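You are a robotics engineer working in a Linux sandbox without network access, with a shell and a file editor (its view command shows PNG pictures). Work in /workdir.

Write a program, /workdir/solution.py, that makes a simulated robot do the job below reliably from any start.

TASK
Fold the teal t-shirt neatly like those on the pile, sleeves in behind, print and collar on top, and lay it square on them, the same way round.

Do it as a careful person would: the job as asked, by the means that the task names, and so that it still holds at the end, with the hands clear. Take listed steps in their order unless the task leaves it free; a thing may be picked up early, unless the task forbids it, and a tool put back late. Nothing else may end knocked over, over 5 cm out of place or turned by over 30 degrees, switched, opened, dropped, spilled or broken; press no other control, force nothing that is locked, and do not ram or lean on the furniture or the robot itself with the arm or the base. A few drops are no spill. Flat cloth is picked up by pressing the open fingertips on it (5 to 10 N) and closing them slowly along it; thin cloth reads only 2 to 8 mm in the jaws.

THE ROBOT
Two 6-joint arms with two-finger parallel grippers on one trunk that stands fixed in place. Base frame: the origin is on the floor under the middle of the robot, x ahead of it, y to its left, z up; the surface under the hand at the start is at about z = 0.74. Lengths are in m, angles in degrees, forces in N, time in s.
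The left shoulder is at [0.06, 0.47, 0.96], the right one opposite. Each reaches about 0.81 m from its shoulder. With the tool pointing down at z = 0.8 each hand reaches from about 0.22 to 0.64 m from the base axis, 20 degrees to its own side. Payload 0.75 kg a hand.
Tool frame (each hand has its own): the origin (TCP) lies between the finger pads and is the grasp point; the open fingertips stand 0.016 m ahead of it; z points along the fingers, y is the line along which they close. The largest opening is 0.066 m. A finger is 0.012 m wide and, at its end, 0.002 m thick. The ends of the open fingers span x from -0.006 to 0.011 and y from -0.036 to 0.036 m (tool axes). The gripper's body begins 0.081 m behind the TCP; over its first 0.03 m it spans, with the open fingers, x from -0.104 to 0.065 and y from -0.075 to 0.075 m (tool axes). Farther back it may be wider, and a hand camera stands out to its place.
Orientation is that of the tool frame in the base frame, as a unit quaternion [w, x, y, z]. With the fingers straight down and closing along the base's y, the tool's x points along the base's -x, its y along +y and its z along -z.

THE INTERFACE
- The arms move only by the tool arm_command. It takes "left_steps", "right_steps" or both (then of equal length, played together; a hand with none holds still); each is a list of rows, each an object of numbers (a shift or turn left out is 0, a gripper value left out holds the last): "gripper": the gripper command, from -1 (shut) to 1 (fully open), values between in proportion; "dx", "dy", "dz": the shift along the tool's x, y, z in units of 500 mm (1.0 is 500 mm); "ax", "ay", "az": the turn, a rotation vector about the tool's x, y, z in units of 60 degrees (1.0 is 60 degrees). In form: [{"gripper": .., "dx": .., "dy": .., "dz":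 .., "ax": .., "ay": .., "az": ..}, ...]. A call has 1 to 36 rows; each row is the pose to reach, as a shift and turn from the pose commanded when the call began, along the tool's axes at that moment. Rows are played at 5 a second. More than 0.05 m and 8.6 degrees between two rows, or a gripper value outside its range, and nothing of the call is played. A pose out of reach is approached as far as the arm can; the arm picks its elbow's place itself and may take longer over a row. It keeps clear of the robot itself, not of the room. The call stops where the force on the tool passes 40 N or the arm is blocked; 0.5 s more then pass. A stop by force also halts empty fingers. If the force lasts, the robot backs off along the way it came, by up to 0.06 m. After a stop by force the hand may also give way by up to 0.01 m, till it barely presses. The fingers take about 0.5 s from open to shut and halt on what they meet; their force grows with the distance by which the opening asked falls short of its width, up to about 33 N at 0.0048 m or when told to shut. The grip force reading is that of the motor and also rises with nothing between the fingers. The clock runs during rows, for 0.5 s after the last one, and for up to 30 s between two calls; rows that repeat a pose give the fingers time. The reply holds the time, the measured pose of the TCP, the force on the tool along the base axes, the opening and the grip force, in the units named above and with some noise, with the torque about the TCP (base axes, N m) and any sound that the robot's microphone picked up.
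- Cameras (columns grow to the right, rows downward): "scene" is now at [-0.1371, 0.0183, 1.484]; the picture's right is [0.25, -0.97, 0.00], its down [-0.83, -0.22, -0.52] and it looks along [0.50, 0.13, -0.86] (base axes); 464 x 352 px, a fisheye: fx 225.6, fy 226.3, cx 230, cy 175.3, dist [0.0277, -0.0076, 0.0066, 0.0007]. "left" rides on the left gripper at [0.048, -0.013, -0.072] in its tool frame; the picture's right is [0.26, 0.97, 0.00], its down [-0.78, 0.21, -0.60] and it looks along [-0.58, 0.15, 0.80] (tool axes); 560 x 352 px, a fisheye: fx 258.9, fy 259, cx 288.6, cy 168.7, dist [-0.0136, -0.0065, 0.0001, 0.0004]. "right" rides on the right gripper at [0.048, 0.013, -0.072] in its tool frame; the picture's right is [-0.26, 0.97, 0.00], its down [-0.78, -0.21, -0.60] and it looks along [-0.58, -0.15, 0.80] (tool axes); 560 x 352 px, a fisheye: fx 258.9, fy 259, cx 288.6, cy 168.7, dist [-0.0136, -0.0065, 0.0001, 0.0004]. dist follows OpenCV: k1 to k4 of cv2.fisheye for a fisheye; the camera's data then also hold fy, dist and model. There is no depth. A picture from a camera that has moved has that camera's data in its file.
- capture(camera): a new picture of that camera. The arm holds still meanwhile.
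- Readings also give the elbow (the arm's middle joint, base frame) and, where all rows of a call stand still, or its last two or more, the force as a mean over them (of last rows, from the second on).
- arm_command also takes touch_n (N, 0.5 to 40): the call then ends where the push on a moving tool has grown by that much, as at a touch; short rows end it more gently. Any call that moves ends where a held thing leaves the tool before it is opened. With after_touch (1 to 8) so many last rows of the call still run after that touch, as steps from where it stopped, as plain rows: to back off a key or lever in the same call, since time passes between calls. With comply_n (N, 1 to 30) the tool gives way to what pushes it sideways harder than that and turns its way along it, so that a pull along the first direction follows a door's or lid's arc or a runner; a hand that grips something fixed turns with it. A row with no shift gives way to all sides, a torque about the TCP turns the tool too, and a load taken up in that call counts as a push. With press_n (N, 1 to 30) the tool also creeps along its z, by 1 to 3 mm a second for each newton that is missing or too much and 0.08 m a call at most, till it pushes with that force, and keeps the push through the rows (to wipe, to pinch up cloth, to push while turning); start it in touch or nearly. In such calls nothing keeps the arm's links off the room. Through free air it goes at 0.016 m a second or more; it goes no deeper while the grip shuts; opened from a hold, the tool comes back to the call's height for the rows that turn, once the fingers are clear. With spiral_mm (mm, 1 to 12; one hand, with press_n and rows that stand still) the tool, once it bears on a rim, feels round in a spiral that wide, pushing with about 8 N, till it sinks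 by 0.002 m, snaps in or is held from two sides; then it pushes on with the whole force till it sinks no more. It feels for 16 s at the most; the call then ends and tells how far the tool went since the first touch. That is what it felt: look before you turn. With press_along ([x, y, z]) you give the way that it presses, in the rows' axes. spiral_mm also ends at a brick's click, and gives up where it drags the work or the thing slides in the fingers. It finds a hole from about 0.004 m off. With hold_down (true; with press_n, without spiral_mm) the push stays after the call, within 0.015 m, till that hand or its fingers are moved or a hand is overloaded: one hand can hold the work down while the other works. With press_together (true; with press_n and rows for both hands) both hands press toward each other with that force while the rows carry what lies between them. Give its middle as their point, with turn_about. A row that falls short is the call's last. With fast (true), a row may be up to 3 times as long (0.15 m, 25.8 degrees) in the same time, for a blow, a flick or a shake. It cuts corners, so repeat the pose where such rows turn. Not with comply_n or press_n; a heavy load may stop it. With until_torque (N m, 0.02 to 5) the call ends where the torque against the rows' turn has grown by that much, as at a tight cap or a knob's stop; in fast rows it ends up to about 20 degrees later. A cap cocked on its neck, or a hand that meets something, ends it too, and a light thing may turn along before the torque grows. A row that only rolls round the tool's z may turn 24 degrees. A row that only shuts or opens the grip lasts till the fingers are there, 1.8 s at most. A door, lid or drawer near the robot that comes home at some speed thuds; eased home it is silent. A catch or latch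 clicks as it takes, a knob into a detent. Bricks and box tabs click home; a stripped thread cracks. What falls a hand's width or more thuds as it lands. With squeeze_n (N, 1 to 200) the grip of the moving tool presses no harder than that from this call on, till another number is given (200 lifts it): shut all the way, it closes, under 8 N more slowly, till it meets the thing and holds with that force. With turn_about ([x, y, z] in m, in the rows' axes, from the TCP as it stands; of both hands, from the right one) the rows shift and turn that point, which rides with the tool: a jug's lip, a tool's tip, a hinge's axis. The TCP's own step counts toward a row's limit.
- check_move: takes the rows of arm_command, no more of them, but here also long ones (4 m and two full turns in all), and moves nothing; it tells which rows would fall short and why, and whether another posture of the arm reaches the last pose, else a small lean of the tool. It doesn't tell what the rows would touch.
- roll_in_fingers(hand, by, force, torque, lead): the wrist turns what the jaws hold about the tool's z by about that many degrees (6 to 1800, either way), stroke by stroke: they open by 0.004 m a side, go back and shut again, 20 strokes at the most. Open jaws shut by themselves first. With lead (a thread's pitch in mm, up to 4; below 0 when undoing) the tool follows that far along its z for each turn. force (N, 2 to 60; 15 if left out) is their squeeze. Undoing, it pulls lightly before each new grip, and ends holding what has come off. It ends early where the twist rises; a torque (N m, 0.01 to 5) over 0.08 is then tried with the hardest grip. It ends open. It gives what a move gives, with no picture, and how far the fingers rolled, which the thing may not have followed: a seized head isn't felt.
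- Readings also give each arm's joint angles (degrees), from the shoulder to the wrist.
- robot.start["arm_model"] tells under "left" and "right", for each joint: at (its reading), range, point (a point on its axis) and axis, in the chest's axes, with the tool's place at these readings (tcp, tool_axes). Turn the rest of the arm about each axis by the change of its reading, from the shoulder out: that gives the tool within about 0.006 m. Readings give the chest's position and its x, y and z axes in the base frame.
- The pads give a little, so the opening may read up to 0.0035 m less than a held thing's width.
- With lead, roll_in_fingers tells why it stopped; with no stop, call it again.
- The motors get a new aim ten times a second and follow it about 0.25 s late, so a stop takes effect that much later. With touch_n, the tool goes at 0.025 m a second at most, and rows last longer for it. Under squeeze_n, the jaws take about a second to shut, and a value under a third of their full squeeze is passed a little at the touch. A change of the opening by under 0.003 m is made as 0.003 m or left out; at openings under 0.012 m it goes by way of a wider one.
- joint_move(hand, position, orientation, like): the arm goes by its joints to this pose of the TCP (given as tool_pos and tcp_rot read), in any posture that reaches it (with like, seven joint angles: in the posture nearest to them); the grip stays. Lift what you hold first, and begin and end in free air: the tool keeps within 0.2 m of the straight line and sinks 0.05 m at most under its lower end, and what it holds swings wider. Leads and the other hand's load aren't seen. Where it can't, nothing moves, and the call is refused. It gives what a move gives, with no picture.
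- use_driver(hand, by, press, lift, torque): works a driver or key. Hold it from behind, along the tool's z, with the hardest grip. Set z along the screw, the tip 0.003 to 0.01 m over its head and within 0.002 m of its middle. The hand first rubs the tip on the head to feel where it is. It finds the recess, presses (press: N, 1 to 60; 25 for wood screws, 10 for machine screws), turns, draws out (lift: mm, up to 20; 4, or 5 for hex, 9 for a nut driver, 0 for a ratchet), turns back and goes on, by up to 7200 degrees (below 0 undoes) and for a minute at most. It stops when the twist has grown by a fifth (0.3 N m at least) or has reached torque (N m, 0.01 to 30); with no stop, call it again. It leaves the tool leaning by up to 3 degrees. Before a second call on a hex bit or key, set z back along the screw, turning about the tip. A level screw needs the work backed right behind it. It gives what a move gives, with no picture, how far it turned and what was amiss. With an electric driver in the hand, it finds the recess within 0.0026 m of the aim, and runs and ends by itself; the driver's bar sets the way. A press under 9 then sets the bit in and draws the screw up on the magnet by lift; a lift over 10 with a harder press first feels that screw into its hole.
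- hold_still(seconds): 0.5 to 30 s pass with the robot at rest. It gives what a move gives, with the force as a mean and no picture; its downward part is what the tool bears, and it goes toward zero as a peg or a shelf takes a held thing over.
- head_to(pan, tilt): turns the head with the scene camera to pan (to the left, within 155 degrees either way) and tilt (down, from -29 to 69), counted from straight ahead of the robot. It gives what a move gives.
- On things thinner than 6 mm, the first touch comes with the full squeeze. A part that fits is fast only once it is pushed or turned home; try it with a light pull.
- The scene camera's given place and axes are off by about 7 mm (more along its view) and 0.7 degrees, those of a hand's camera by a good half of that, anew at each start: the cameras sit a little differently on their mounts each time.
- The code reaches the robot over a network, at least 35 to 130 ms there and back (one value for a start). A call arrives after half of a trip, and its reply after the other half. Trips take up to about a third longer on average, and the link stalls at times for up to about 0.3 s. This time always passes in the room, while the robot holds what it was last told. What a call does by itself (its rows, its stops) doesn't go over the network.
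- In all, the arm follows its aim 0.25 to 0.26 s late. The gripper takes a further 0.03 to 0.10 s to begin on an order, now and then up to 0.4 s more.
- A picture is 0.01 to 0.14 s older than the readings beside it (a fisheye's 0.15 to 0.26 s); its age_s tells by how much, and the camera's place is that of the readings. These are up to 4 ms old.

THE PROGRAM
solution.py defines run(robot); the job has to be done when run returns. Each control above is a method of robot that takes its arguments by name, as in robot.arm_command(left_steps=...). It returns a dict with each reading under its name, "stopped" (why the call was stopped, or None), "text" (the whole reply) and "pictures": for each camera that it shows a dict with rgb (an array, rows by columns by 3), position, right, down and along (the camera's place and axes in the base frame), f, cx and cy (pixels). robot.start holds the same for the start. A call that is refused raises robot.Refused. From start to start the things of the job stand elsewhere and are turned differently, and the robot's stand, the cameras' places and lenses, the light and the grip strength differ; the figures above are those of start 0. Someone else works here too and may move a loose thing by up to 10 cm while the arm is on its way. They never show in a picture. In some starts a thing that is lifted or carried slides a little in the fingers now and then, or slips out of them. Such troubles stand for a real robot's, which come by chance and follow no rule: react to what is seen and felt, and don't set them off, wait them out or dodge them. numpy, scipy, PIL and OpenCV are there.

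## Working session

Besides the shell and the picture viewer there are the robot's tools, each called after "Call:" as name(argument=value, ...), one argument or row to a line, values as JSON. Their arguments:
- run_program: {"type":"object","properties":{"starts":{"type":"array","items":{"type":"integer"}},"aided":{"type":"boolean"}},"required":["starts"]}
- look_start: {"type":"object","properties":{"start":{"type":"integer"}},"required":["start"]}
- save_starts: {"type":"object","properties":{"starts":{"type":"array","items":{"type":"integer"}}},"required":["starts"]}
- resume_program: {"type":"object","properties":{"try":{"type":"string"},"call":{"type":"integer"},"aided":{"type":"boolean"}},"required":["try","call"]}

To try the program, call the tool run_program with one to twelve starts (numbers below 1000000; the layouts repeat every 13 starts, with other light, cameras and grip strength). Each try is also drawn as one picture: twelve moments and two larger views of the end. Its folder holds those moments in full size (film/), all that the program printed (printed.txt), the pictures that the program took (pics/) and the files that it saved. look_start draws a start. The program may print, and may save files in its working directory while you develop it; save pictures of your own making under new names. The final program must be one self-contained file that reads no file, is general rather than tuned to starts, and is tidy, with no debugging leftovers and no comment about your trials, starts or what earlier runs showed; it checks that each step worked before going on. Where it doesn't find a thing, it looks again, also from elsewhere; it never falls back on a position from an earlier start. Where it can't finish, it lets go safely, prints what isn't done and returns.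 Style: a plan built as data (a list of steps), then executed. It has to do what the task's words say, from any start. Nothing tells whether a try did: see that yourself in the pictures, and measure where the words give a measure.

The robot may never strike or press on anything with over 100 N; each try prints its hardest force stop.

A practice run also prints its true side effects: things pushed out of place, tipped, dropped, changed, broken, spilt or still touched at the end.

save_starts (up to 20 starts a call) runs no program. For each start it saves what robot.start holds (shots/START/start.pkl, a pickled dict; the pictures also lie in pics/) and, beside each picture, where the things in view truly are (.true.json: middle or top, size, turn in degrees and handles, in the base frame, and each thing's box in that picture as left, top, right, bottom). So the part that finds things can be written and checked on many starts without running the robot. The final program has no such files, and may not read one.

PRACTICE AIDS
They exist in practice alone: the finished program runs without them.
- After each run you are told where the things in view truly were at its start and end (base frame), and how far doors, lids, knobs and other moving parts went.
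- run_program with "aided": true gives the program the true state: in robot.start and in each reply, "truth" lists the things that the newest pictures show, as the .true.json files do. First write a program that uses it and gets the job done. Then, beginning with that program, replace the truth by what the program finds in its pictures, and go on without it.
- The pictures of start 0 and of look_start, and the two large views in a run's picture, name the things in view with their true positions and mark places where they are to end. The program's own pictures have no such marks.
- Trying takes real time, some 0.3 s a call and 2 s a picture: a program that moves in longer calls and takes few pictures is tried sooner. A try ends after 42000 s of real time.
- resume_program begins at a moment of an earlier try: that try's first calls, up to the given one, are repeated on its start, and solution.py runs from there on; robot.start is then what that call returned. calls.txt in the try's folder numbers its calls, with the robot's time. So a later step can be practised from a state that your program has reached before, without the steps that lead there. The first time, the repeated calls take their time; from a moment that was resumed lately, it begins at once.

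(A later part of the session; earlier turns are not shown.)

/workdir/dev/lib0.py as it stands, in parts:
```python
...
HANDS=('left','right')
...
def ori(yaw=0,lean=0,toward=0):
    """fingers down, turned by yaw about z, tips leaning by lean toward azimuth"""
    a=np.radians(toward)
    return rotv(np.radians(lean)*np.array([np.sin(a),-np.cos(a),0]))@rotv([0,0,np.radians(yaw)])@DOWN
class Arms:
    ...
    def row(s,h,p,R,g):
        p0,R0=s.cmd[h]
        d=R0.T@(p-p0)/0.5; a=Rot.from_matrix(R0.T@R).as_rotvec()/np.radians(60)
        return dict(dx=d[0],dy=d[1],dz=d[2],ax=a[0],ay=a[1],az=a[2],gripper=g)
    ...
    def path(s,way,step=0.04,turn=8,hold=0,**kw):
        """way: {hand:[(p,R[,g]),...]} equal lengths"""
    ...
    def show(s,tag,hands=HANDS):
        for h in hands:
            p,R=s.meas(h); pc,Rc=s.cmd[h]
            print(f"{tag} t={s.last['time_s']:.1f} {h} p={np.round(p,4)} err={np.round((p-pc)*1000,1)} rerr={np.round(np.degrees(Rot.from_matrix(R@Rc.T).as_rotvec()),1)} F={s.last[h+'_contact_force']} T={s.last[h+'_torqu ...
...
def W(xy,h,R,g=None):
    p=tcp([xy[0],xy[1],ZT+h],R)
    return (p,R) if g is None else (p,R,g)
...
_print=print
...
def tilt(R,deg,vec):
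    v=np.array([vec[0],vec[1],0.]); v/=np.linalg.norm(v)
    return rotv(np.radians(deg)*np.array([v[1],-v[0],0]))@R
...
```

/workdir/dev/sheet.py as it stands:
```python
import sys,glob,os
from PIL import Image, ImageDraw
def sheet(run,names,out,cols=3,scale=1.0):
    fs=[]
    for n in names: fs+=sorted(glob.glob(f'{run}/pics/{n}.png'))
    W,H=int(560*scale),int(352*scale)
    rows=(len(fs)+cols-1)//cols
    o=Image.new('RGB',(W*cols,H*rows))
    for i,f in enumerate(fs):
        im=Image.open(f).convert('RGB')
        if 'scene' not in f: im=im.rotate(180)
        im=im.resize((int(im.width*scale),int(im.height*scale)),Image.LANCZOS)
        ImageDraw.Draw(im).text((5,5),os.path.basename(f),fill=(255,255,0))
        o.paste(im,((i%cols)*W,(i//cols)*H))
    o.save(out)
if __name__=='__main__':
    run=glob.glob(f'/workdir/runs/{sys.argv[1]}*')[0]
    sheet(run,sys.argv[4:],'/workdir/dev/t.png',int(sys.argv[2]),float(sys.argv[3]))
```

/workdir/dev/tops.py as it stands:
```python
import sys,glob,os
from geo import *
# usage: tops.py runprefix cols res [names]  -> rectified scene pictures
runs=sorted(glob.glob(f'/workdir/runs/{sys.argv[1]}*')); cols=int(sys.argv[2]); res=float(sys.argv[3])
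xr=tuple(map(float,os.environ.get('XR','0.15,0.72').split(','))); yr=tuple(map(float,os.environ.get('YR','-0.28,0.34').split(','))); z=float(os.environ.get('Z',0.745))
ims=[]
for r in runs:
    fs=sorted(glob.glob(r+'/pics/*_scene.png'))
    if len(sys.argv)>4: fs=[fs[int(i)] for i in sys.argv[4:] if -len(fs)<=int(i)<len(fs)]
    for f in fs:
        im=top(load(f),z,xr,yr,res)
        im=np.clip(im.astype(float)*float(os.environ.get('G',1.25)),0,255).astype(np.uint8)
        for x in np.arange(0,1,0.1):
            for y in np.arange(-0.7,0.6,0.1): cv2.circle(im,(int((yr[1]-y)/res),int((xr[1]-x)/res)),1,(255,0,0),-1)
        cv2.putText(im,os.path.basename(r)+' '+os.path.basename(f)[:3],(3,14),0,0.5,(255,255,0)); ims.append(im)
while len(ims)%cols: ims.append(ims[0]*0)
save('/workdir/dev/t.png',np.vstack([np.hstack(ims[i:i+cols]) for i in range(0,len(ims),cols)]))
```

Call:
run_program(
  starts=[0,1,2,3,4,7,10,11],
  aided=true,
)

```text
start 0: the program ran to its end; ended at 58 s after 54 calls; force stops 1, the hardest at 40 N; side effects: none; picture: runs/004_start0/film.png
truly, at the start (base frame, m): teal t-shirt middle [0.423, 0.035, 0.742], its own corners (two of the hem, then the upper outer ends) [[0.192, 0.142, 0.742], [0.252, -0.153, 0.742], [0.567, -0.171, 0.743], [0.476, 0.281, 0.743]], the middle of its top edge [0.599, 0.071, 0.742], 100% lying open; folded teal t-shirt middle [0.344, -0.401, 0.791], turned -78.0 degrees; folded teal t-shirt middle [0.343, -0.392, 0.77], turned -76.0 degrees; folded teal t-shirt middle [0.34, -0.399, 0.75], turned -79.0 degrees
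truly, at the end (base frame, m): teal t-shirt middle [0.481, 0.036, 0.747], its own corners (two of the hem, then the upper outer ends) [[0.404, -0.159, 0.742], [0.581, -0.174, 0.742], [0.68, 0.127, 0.743], [0.489, 0.138, 0.741]], the middle of its top edge [0.453, 0.214, 0.742], 70% lying open; folded teal t-shirt middle [0.344, -0.401, 0.791], turned -78.0 degrees; folded teal t-shirt middle [0.343, -0.392, 0.77], turned -76.0 degrees; folded teal t-shirt middle [0.34, -0.399, 0.75], turned -79.0 degrees; ink tub middle [0.77, -0.58, 0.796], turned -78.0 degrees
wall 725

start 1: the program ran to its end; ended at 53 s after 54 calls; force stops 1, the hardest at 40 N; side effects: none; picture: runs/004_start1/film.png
truly, at the start (base frame, m): teal t-shirt middle [0.453, 0.061, 0.742], its own corners (two of the hem, then the upper outer ends) [[0.244, 0.206, 0.742], [0.252, -0.095, 0.742], [0.56, -0.166, 0.743], [0.547, 0.294, 0.743]], the middle of its top edge [0.633, 0.066, 0.742], 100% lying open; folded teal t-shirt middle [0.348, -0.386, 0.791], turned -84.0 degrees; folded teal t-shirt middle [0.348, -0.378, 0.77], turned -83.0 degrees; folded teal t-shirt middle [0.344, -0.385, 0.75], turned -86.0 degrees
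truly, at the end (base frame, m): teal t-shirt middle [0.482, 0.032, 0.751], its own corners (two of the hem, then the upper outer ends) [[0.426, -0.156, 0.751], [0.537, -0.181, 0.743], [0.649, 0.111, 0.742], [0.468, 0.133, 0.742]], the middle of its top edge [0.473, 0.204, 0.746], 49% lying open; folded teal t-shirt middle [0.348, -0.386, 0.791], turned -84.0 degrees; folded teal t-shirt middle [0.348, -0.378, 0.77], turned -83.0 degrees; folded teal t-shirt middle [0.344, -0.385, 0.75], turned -86.0 degrees; ink tub middle [0.77, -0.58, 0.796], turned -78.0 degrees
wall 718

start 2: the program ran to its end; ended at 59 s after 55 calls; force stops 0; side effects: none; picture: runs/004_start2/film.png
truly, at the start (base frame, m): teal t-shirt middle [0.423, 0.016, 0.742], its own corners (two of the hem, then the upper outer ends) [[0.241, 0.195, 0.742], [0.198, -0.103, 0.742], [0.49, -0.226, 0.743], [0.556, 0.23, 0.743]], the middle of its top edge [0.601, -0.01, 0.742], 100% lying open; folded teal t-shirt middle [0.357, -0.362, 0.791], turned -79.0 degrees; folded teal t-shirt middle [0.357, -0.353, 0.77], turned -77.0 degrees; folded teal t-shirt middle [0.353, -0.361, 0.75], turned -80.0 degrees
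truly, at the end (base frame, m): teal t-shirt middle [0.385, 0.048, 0.746], its own corners (two of the hem, then the upper outer ends) [[0.185, 0.16, 0.742], [0.257, -0.132, 0.742], [0.576, -0.096, 0.742], [0.295, 0.177, 0.752]], the middle of its top edge [0.526, 0.135, 0.742], 80% lying open; folded teal t-shirt middle [0.357, -0.362, 0.791], turned -79.0 degrees
wall 570

start 3: the program ran to its end; ended at 54 s after 54 calls; force stops 0; side effects: none; picture: runs/004_start3/film.png
truly, at the start (base frame, m): teal t-shirt middle [0.474, -0.041, 0.742], its own corners (two of the hem, then the upper outer ends) [[0.274, 0.117, 0.742], [0.263, -0.184, 0.742], [0.566, -0.275, 0.743], [0.583, 0.185, 0.743]], the middle of its top edge [0.654, -0.048, 0.742], 100% lying open; folded teal t-shirt middle [0.453, -0.484, 0.791], turned -112.0 degrees; folded teal t-shirt middle [0.453, -0.48, 0.77], turned -111.0 degrees; folded teal t-shirt middle [0.445, -0.484, 0.75], turned -114.0 degrees
truly, at the end (base frame, m): teal t-shirt middle [0.492, 0.048, 0.748], its own corners (two of the hem, then the upper outer ends) [[0.386, -0.128, 0.742], [0.571, -0.174, 0.743], [0.691, 0.119, 0.742], [0.488, 0.132, 0.741]], the middle of its top edge [0.471, 0.219, 0.742], 70% lying open; folded teal t-shirt middle [0.453, -0.484, 0.791], turned -112.0 degrees; folded teal t-shirt middle [0.453, -0.48, 0.77], turned -111.0 degrees; folded teal t-shirt middle [0.445, -0.484, 0.75], turned -114.0 degrees
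wall 691

start 4: the program ran to its end; ended at 53 s after 54 calls; force stops 0; side effects: none; picture: runs/004_start4/film.png
truly, at the start (base frame, m): teal t-shirt middle [0.495, -0.087, 0.742], its own corners (two of the hem, then the upper outer ends) [[0.26, 0.011, 0.742], [0.332, -0.282, 0.742], [0.648, -0.286, 0.743], [0.538, 0.161, 0.743]], the middle of its top edge [0.67, -0.044, 0.742], 100% lying open; folded teal t-shirt middle [0.367, -0.467, 0.791], turned -102.0 degrees; folded teal t-shirt middle [0.368, -0.462, 0.77], turned -101.0 degrees; folded teal t-shirt middle [0.36, -0.467, 0.75], turned -104.0 degrees
truly, at the end (base frame, m): teal t-shirt middle [0.483, 0.027, 0.748], its own corners (two of the hem, then the upper outer ends) [[0.393, -0.169, 0.742], [0.59, -0.177, 0.742], [0.671, 0.13, 0.742], [0.455, 0.128, 0.741]], the middle of its top edge [0.439, 0.203, 0.742], 66% lying open; folded teal t-shirt middle [0.367, -0.467, 0.791], turned -102.0 degrees; folded teal t-shirt middle [0.368, -0.462, 0.77], turned -101.0 degrees; folded teal t-shirt middle [0.36, -0.467, 0.75], turned -104.0 degrees
wall 719

start 7: the program ran to its end; ended at 57 s after 54 calls; force stops 0; side effects: none; picture: runs/004_start7/film.png
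truly, at the start (base frame, m): teal t-shirt middle [0.441, -0.047, 0.742], its own corners (two of the hem, then the upper outer ends) [[0.215, 0.069, 0.742], [0.262, -0.228, 0.742], [0.577, -0.259, 0.743], [0.504, 0.196, 0.743]], the middle of its top edge [0.619, -0.019, 0.742], 100% lying open; folded teal t-shirt middle [0.346, -0.446, 0.791], turned -72.0 degrees; folded teal t-shirt middle [0.344, -0.437, 0.77], turned -71.0 degrees; folded teal t-shirt middle [0.341, -0.445, 0.75], turned -73.0 degrees
truly, at the end (base frame, m): teal t-shirt middle [0.498, 0.036, 0.748], its own corners (two of the hem, then the upper outer ends) [[0.428, -0.15, 0.751], [0.571, -0.176, 0.746], [0.679, 0.116, 0.742], [0.465, 0.125, 0.741]], the middle of its top edge [0.459, 0.209, 0.747], 57% lying open; folded teal t-shirt middle [0.346, -0.446, 0.791], turned -72.0 degrees; folded teal t-shirt middle [0.344, -0.437, 0.77], turned -71.0 degrees; folded teal t-shirt middle [0.341, -0.445, 0.75], turned -73.0 degrees; ink tub middle [0.77, -0.68, 0.796], turned -78.0 degrees
wall 704

start 10: the program ran to its end; ended at 66 s after 55 calls; force stops 0; side effects: none; picture: runs/004_start10/film.png
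truly, at the start (base frame, m): teal t-shirt middle [0.428, 0.04, 0.742], its own corners (two of the hem, then the upper outer ends) [[0.189, 0.127, 0.742], [0.275, -0.162, 0.742], [0.591, -0.152, 0.743], [0.46, 0.29, 0.743]], the middle of its top edge [0.601, 0.092, 0.742], 100% lying open; folded teal t-shirt middle [0.351, -0.337, 0.791], turned -114.0 degrees; folded teal t-shirt middle [0.35, -0.333, 0.77], turned -113.0 degrees; folded teal t-shirt middle [0.342, -0.337, 0.75], turned -116.0 degrees
truly, at the end (base frame, m): teal t-shirt middle [0.476, -0.389, 0.778], its own corners (two of the hem, then the upper outer ends) [[0.493, -0.304, 0.748], [0.468, -0.317, 0.742], [0.506, -0.372, 0.741], [0.54, -0.302, 0.745]], the middle of its top edge [0.514, -0.376, 0.742], 22% lying open; folded teal t-shirt middle [0.351, -0.337, 0.791], turned -114.0 degrees; folded teal t-shirt middle [0.35, -0.333, 0.77], turned -113.0 degrees; ink tub middle [0.77, -0.58, 0.796], turned -78.0 degrees; folded teal t-shirt middle [0.342, -0.337, 0.75], turned -116.0 degrees
wall 1253

start 11: the program ran to its end; ended at 54 s after 54 calls; force stops 0; side effects: none; picture: runs/004_start11/film.png
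truly, at the start (base frame, m): teal t-shirt middle [0.502, -0.089, 0.742], its own corners (two of the hem, then the upper outer ends) [[0.292, 0.056, 0.742], [0.301, -0.245, 0.742], [0.61, -0.316, 0.743], [0.596, 0.144, 0.743]], the middle of its top edge [0.682, -0.084, 0.742], 100% lying open
truly, at the end (base frame, m): teal t-shirt middle [0.499, 0.04, 0.747], its own corners (two of the hem, then the upper outer ends) [[0.425, -0.16, 0.742], [0.608, -0.162, 0.747], [0.684, 0.144, 0.743], [0.488, 0.133, 0.741]], the middle of its top edge [0.454, 0.215, 0.742], 68% lying open; folded teal t-shirt middle [0.517, -0.494, 0.791], turned -90.0 degrees; folded teal t-shirt middle [0.518, -0.489, 0.77], turned -89.0 degrees; folded teal t-shirt middle [0.513, -0.496, 0.75], turned -92.0 degrees
wall 719
```

```bash
cd /workdir; ls runs; cd dev; python3 tops.py 004 6 0.002 2 4 6
```

```text
002_start12
003_start0
003_start12
003_start5
004_start0
004_start1
004_start10
004_start11
004_start2
004_start3
004_start4
004_start7
```

View /workdir/dev/t.png

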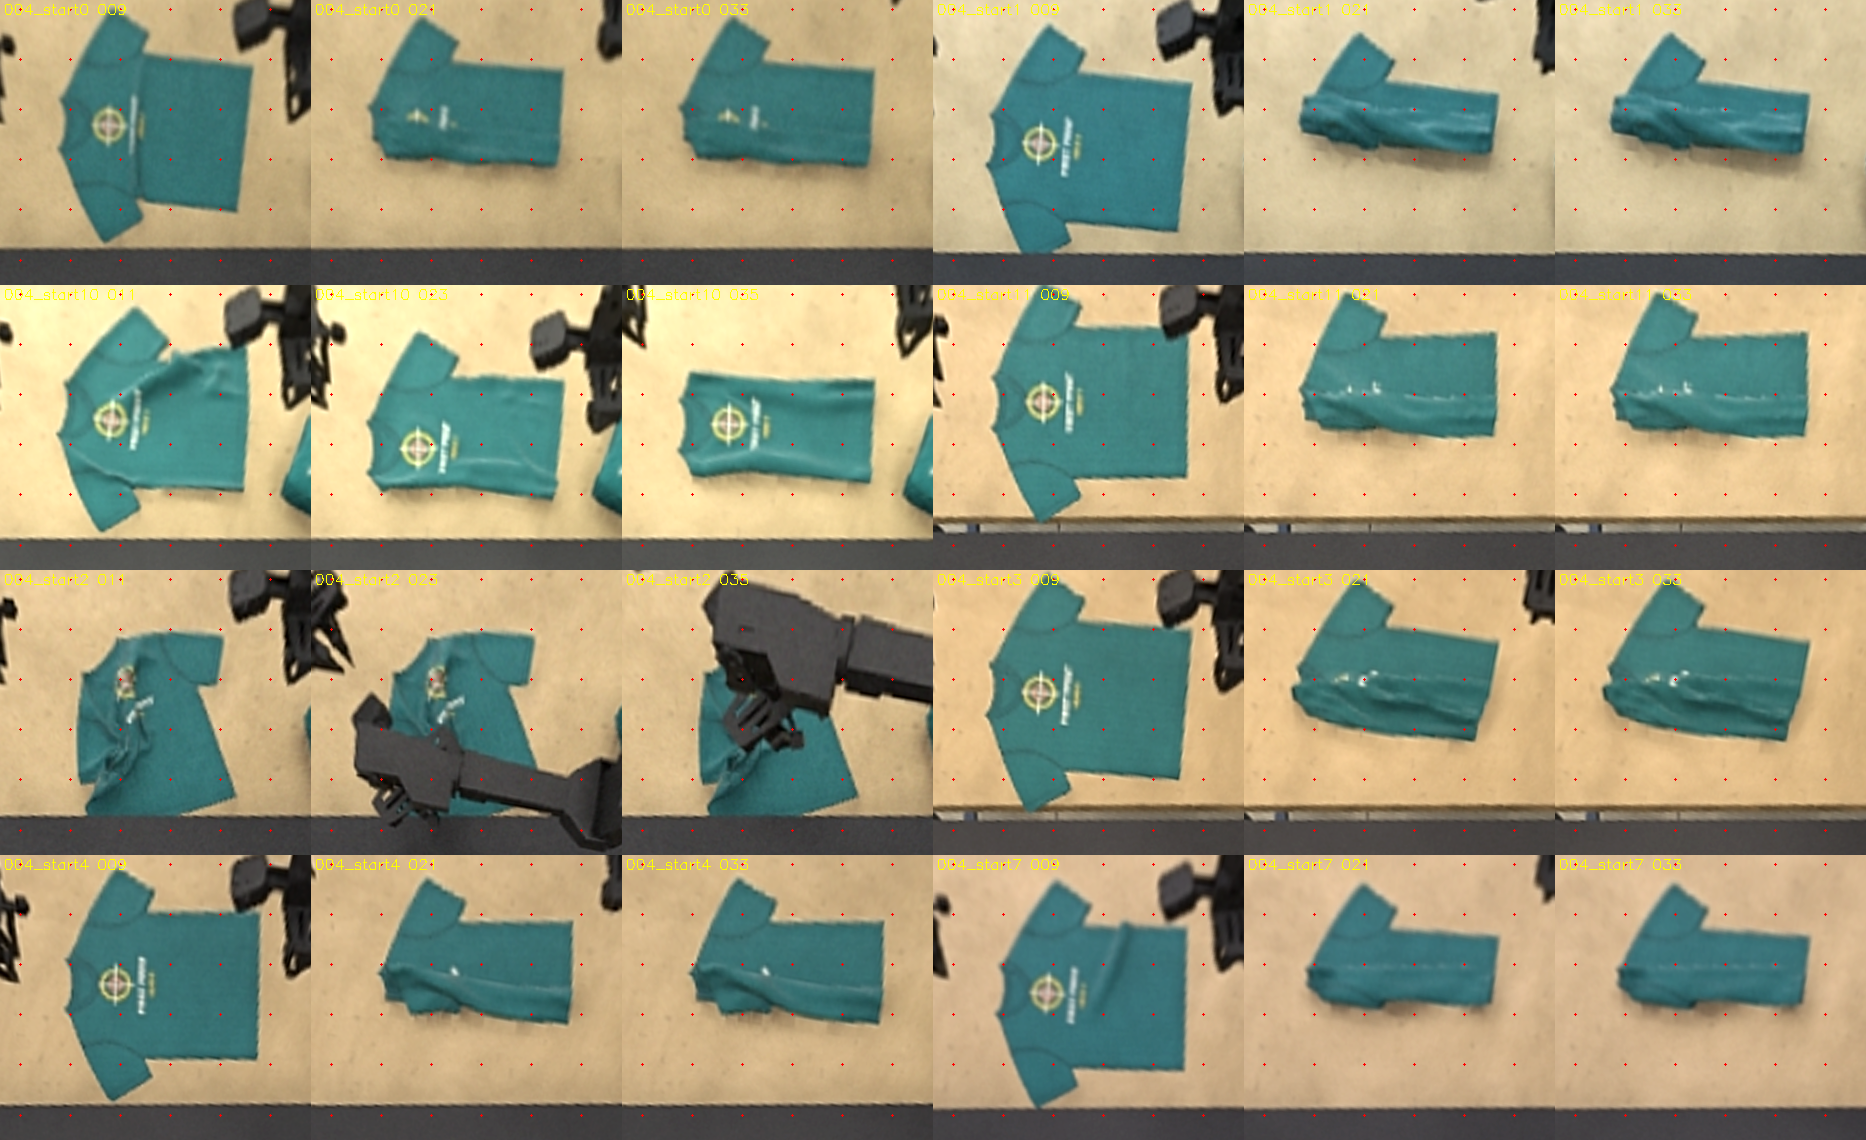

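```bash
cd /workdir; for s in 4 10; do echo == $s; grep -v -E "^(TRUTH|fit)" runs/004_start$s/log.txt | sed -E 's/rerr=\[[^]]*\] //; s/T=\[[^]]*\] //' | cut -c1-170; done; grep -H STOP runs/004*/log.txt | cut -c1-200
```

```text
== 4
variant 4 ('open', 0.05, 0.14, 0.14, 0.06, 0.03, 35, 2, 0.066, 0.08)
{'left': 30, 'right': 0} {'left': 0, 'right': 30}
press t=4.7 left p=[0.5143 0.0415 0.7588] err=[-3.  -5.3  8.7] F=[-12.0, 13.7, 8.8] w=0.0397 g=0.1
press t=4.7 right p=[ 0.4189 -0.1966  0.7588] err=[0.4 1.4 7.8] F=[-10.0, -5.6, 12.1] w=0.0398 g=0.1
turned t=9.1 left p=[0.343  0.0897 0.7595] err=[11.7  0.2  6.5] F=[8.1, -4.5, 5.3] w=0.0394 g=0.1
turned t=9.1 right p=[ 0.5531 -0.0797  0.7621] err=[ 0.4  4.  10. ] F=[-14.7, -9.1, 10.4] w=0.04 g=0.6
lean {'left': 0, 'right': 0}
press t=14.4 left p=[0.3774 0.1602 0.759 ] err=[ 0.5 -4.8 10. ] F=[-4.9, 4.2, 15.1] w=0.0499 g=1.3
press t=14.4 right p=[ 0.3738 -0.132   0.759 ] err=[ 6.8  1.7 10. ] F=[0.2, 0.7, 11.2] w=0.0499 g=0.4
shut t=20.6 left p=[0.3784 0.1583 0.7586] err=[ 1.5 -6.7  9.6] F=[-6.5, 5.0, 13.0] w=0.0042 g=8.5
shut t=20.6 right p=[ 0.3733 -0.13    0.7587] err=[6.3 3.7 9.7] F=[-0.1, -1.5, 9.3] w=0.0038 g=9.3
top t=22.8 left p=[0.497  0.1649 0.8923] err=[ -7.6  -0.7 -14.8] F=[-0.2, -2.0, -5.4] w=0.0038 g=8.7
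top t=22.8 right p=[ 0.492  -0.1393  0.8926] err=[ -7.9  -1.  -14.5] F=[-0.1, 0.2, -5.1] w=0.0038 g=8.9
down t=24.5 left p=[0.4255 0.1659 0.8523] err=[117.2  -2.8  85.3] F=[7.3, -8.4, -3.4] w=0.0038 g=8.5
down t=24.5 right p=[ 0.4036 -0.1376  0.838 ] err=[100.   -2.3  71. ] F=[6.0, 9.6, -4.4] w=0.0038 g=9.0
lean {'left': -10, 'right': 10}
press t=29.7 left p=[0.6181 0.1641 0.9152] err=[ 97.    7.1 166.9] F=[23.8, -11.6, 0.5] w=0.0499 g=0.0
press t=29.7 right p=[ 0.6057 -0.1428  0.9046] err=[ 82.6   3.  155.4] F=[23.5, 14.9, 1.8] w=0.0504 g=0.1
shut t=31.1 left p=[0.6181 0.164  0.9155] err=[ 97.    7.  167.2] F=[21.1, -11.2, 1.1] w=0.0 g=25.7
shut t=31.1 right p=[ 0.6046 -0.1437  0.9044] err=[ 81.5   2.1 155.2] F=[-1.5, -0.1, -3.7] w=0.0 g=23.1
top t=33.2 left p=[0.4608 0.1661 1.0413] err=[ 62.9   3.3 139.7] F=[-2.7, 2.3, -3.8] w=0.0 g=25.7
top t=33.2 right p=[ 0.4545 -0.1493  1.0208] err=[ 54.1  -2.6 118.5] F=[0.4, -0.7, -6.1] w=0.0 g=23.2
down t=34.2 left p=[0.4592 0.1661 1.0452] err=[-99.9   2.2 277.9] F=[-3.9, 2.7, -2.2] w=0.0 g=25.5
down t=34.2 right p=[ 0.4582 -0.1467  1.03  ] err=[-102.9   -1.   261.8] F=[-6.0, -3.2, 0.2] w=0.0 g=23.2
mid [0.46665723 0.00492154] 97.94868588988619 20
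press t=39.6 right p=[ 0.3805 -0.0442  0.9224] err=[-91.1 -56.7 173.5] F=[3.5, 3.7, 2.6] w=0.0659 g=0.0
shut t=41.3 right p=[ 0.3798 -0.0449  0.9197] err=[-91.8 -57.4 170.8] F=[0.1, 0.1, 0.3] w=0.0 g=26.1
hang t=42.9 left p=[0.3506 0.1379 1.1016] err=[104. -65. 194.] F=[-11.5, 11.9, -9.1] w=0.0499 g=0.0
hang t=42.9 right p=[ 0.4138 -0.039   1.0134] err=[-49.8 -43.5 -14.5] F=[-6.3, -5.3, -0.2] w=0.0 g=26.2
over t=44.3 left p=[0.3787 0.1346 1.0822] err=[ 19.9 127.6 195.7] F=[2.2, -1.8, 3.9] w=0.0499 g=0.0
over t=44.3 right p=[ 0.4566 -0.0767  0.9923] err=[-87.1 424.7  14.4] F=[10.2, 8.3, -0.4] w=0.0 g=26.3
laid t=48.9 left p=[0.3791 0.1349 1.0809] err=[ 20.3 127.9 194.4] F=[0.6, -0.7, 3.5] w=0.0499 g=0.0
laid t=48.9 right p=[ 0.5608 -0.306   0.8298] err=[286.5 138.1  -7.1] F=[-17.4, -1.9, 1.3] w=0.0 g=25.5
== 10
variant 10 ('spread', 0.04, 0.14, 0.15, 0.06, 0.04, 20, 1, 0.055, 0.05)
{'left': 0, 'right': 0} {'left': 0, 'right': 30}
press t=4.5 left p=[0.4525 0.1708 0.7601] err=[-0.6 -5.2 11.1] F=[-8.7, 5.8, 11.9] w=0.03 g=0.0
press t=4.5 right p=[ 0.3571 -0.073   0.7603] err=[ 4.2 -1.9 11.3] F=[-6.1, -10.4, 11.0] w=0.0303 g=0.0
shut t=11.0 left p=[0.4554 0.1677 0.7599] err=[ 2.3 -8.3 10.9] F=[-5.7, 2.1, 10.6] w=0.0027 g=11.2
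shut t=11.0 right p=[ 0.3574 -0.0683  0.7599] err=[ 4.5  2.8 10.9] F=[-3.0, -5.0, 8.2] w=0.0024 g=33.0
turned t=15.4 left p=[0.3332 0.0916 0.7725] err=[1.9 2.1 2.5] F=[-4.6, 7.3, 2.5] w=0.0024 g=9.9
turned t=15.4 right p=[ 0.5482 -0.0801  0.7703] err=[-4.5  3.6  1.2] F=[-16.8, -9.2, 4.5] w=0.0024 g=33.4
lean {'left': 0, 'right': 0}
press t=20.5 left p=[0.3845 0.159  0.7606] err=[ 3.6 -0.4 11.6] F=[-5.9, 7.7, 15.7] w=0.0399 g=1.1
press t=20.5 right p=[ 0.3588 -0.1366  0.7592] err=[ 3.2  1.9 10.2] F=[-4.1, -6.4, 12.0] w=0.0384 g=0.3
shut t=22.6 left p=[0.3853 0.1554 0.7602] err=[ 4.4 -4.  11.2] F=[-2.4, 1.7, 12.0] w=0.0036 g=32.9
shut t=22.6 right p=[ 0.3592 -0.1346  0.7592] err=[ 3.6  3.9 10.2] F=[-4.4, -4.6, 10.2] w=0.0033 g=33.0
top t=24.9 left p=[0.5102 0.1499 0.9141] err=[-4.8 -2.4 -4.9] F=[-8.2, 5.6, -2.0] w=0.0033 g=32.9
top t=24.9 right p=[ 0.4852 -0.1511  0.9065] err=[ -5.5  -0.4 -12.5] F=[-2.2, -0.6, -5.8] w=0.003 g=32.5
down t=27.9 left p=[0.32   0.1643 0.7745] err=[ 4.4 -4.   7.5] F=[1.9, -0.7, 3.8] w=0.0033 g=32.6
down t=27.9 right p=[ 0.2942 -0.132   0.7733] err=[2.9 2.8 6.3] F=[1.1, 1.9, 4.3] w=0.003 g=33.0
lean {'left': 0, 'right': 0}
press t=32.8 left p=[0.4892 0.1549 0.7603] err=[ 2.7 -3.4 11.3] F=[-8.1, 7.3, 12.4] w=0.0399 g=0.7
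press t=32.8 right p=[ 0.4785 -0.1374  0.7588] err=[-0.2  4.4  9.8] F=[-9.6, -7.3, 10.6] w=0.0402 g=0.0
shut t=34.0 left p=[0.4895 0.1536 0.7601] err=[ 3.  -4.7 11.1] F=[-7.5, 5.3, 10.4] w=0.003 g=32.6
shut t=34.0 right p=[ 0.4792 -0.1371  0.759 ] err=[ 0.5  4.7 10. ] F=[-9.8, -6.4, 9.3] w=0.003 g=33.1
top t=36.2 left p=[0.3545 0.1635 0.9091] err=[ 3.5 -1.  -4.9] F=[9.0, -8.2, -0.4] w=0.003 g=32.6
top t=36.2 right p=[ 0.345  -0.1383  0.9081] err=[ 3.1  1.  -5.9] F=[10.9, 9.4, -1.6] w=0.003 g=33.2
down t=38.9 left p=[0.5212 0.1566 0.769 ] err=[-4.2 -2.8  1. ] F=[-13.9, 8.8, 2.5] w=0.003 g=33.0
down t=38.9 right p=[ 0.5121 -0.1412  0.7687] err=[-4.3  3.3  0.7] F=[-13.9, -9.0, 4.3] w=0.003 g=33.1
mid [0.42918488 0.00447771] 86.03910410279703 10
press t=46.5 right p=[0.4304 0.0072 0.7624] err=[ 3.4  5.9 13.2] F=[3.2, 6.0, 7.8] w=0.0543 g=0.2
shut t=49.4 right p=[0.4305 0.0071 0.7617] err=[ 3.5  5.8 12.5] F=[-5.5, -5.2, 8.8] w=0.003 g=32.7
hang t=51.9 left p=[0.2703 0.2198 0.91  ] err=[23.7 16.9  2.4] F=[5.3, -5.3, -0.2] w=0.0399 g=0.0
hang t=51.9 right p=[0.4273 0.0011 0.9327] err=[ -1.6  -3.4 -95.5] F=[-7.6, -11.4, -0.9] w=0.003 g=33.2
over t=57.1 left p=[0.4042 0.0458 0.87  ] err=[ 45.4  38.8 -16.5] F=[-8.6, 6.7, 2.3] w=0.0399 g=0.0
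over t=57.1 right p=[ 0.4871 -0.3987  0.8883] err=[ -1.1  -1.  -89.9] F=[1.3, 0.5, 3.4] w=0.003 g=33.2
laid t=60.1 left p=[0.4044 0.0456 0.8701] err=[ 45.6  38.6 -16.4] F=[-7.8, 5.5, 0.8] w=0.0399 g=0.1
laid t=60.1 right p=[ 0.3686 -0.3468  0.8204] err=[104.7 -48.9 -16.8] F=[6.9, 2.7, -1.6] w=0.003 g=33.3
runs/004_start0/log.txt:STOP stopped in row 3 (right hand): the force on the tool passed its limit at 40 N (the readings are from after the stop); the commanded pose is now the measured one
runs/004_start1/log.txt:STOP stopped in row 1 (right hand): the force on the tool passed its limit at 40 N (the readings are from after the stop); the commanded pose is now the measured one
```

```bash
cd /workdir; cat > dev/e4.py <<'E'
def extra(r): return '\n'.join(l for l in r['text'].split('\n') if not l.startswith(('left_','right_','chest','head','time_s')) or 'angles' in l)
def run(robot):
    A=Arms(robot)
    P={'left':np.array([0.377,0.165]),'right':np.array([0.367,-0.135])}; d=np.array([-1.,0]); B=ori(90)
    A.path({h:[W(P[h]-d*0.14,0.16,tilt(B,35,-d))] for h in HANDS},step=0.048,turn=8.4); _print(extra(A.last))
    for lean in (35,25):
        rows={h+'_steps':[{k:float(v) for k,v in A.row(h,*W(P[h]+d*x,z,tilt(B,l,-d),1.)).items()} for x,z,l in ((-0.09,0.12,lean),(-0.04,0.09,lean),(0,0.06,lean-5),(0.03,0.04,lean-10),(0.06,0.03,20))] for h in HANDS}
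        _print(robot.check_move(**rows))
    r=A.path({h:[W(P[h]+d*-0.04,0.087,tilt(B,35,-d)),W(P[h]+d*0.06,0.03,tilt(B,20,-d))] for h in HANDS},step=0.025); _print(extra(r)); _print([k for k in r]); A.show('x')
    _print(open('log.txt').read())
E
cat dev/lib0.py dev/e4.py > solution.py; python3 dev/sheet.py 004_start10 4 0.8 03[6-9]_* 04*_* 05*_* 06*_*
```

```text
(no output)
```

Call:
run_program(
  starts=[4],
)

```text
start 4: the program ran to its end; ended at 5 s after 4 calls; force stops 0; side effects: none; picture: runs/005_start4/film.png
truly, at the start (base frame, m): teal t-shirt middle [0.495, -0.087, 0.742], its own corners (two of the hem, then the upper outer ends) [[0.26, 0.011, 0.742], [0.332, -0.282, 0.742], [0.648, -0.286, 0.743], [0.538, 0.161, 0.743]], the middle of its top edge [0.67, -0.044, 0.742], 100% lying open; folded teal t-shirt middle [0.367, -0.467, 0.791], turned -102.0 degrees; folded teal t-shirt middle [0.368, -0.462, 0.77], turned -101.0 degrees; folded teal t-shirt middle [0.36, -0.467, 0.75], turned -104.0 degrees
truly, at the end (base frame, m): teal t-shirt middle [0.495, -0.087, 0.742], its own corners (two of the hem, then the upper outer ends) [[0.26, 0.011, 0.742], [0.332, -0.282, 0.742], [0.648, -0.286, 0.743], [0.538, 0.161, 0.743]], the middle of its top edge [0.67, -0.044, 0.742], 100% lying open; folded teal t-shirt middle [0.368, -0.462, 0.77], turned -101.0 degrees; folded teal t-shirt middle [0.367, -0.467, 0.791], turned -102.0 degrees; folded teal t-shirt middle [0.36, -0.467, 0.75], turned -104.0 degrees
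left_joint angles: [42.2, 24.1, 0.0, 91.3, -33.7, 42.3, 152.9]
right_joint angles: [46.7, 27.2, 0.0, 86.0, -34.7, 46.9, -23.3]
left joints allow a turn about the tool's z of: [330.0, -20.0]
right joints allow a turn about the tool's z of: [200.0, -150.0]
{'stopped': None, 'text': 'left hand would fall short: row 2, 3, 4 (row 2: joint 6 at its end (1 is at the shoulder); short by 0.026 m and 0.0 degrees; another posture of the arm reaches the last pose)', 'left hand would fall short': 'row 2, 3, 4 (row 2: joint 6 at its end (1 is at the shoulder); short by 0.026 m and 0.0 degrees; another posture of the arm reaches the last pose)', 'pictures': {}}
{'stopped': None, 'text': 'every row is in reach', 'every row is in reach': '', 'pictures': {}}
left_joint angles: [49.6, 22.7, 0.0, 107.9, -47.0, 35.5, 175.2]
left hand out of reach, approached as far as the arm can: row 5 (row 5: joint 6 at its end (1 is at the shoulder); short by 0.027 m and 1.0 degrees)
right_joint angles: [56.4, 25.9, 0.0, 106.3, -50.2, 38.8, 4.3]
left joints allow a turn about the tool's z of: [350.0, 0.0]
right joints allow a turn about the tool's z of: [170.0, -180.0]
['stopped', 'text', 'time_s', 'left_tool_pos', 'left_tcp_rot', 'left_contact_force', 'left_torque', 'left_width', 'left_grasp_force', 'left_joint angles', 'left_elbow', 'left hand out of reach, approached as far as the arm can', 'right_tool_pos', 'right_tcp_rot', 'right_contact_force', 'right_torque', 'right_width', 'right_grasp_force', 'right_joint angles', 'right_elbow', "left joints allow a turn about the tool's z of", "right joints allow a turn about the tool's z of", 'chest position', 'chest axes', 'head pan, tilt', 'pictures']
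x t=4.7 left p=[0.4293 0.167  0.853 ] err=[117.8  -0.5  66. ] rerr=[  0.3 -13.8  -0. ] F=[7.9, -7.4, -3.0] T=[0.09, 0.08, 0.03] w=0.0659 g=0.0
x t=4.7 right p=[ 0.3991 -0.1329  0.8384] err=[97.6 -0.4 51.4] rerr=[ -0.5 -14.9  -0.2] F=[5.5, 6.7, -2.6] T=[-0.11, 0.07, -0.03] w=0.0659 g=0.1
```

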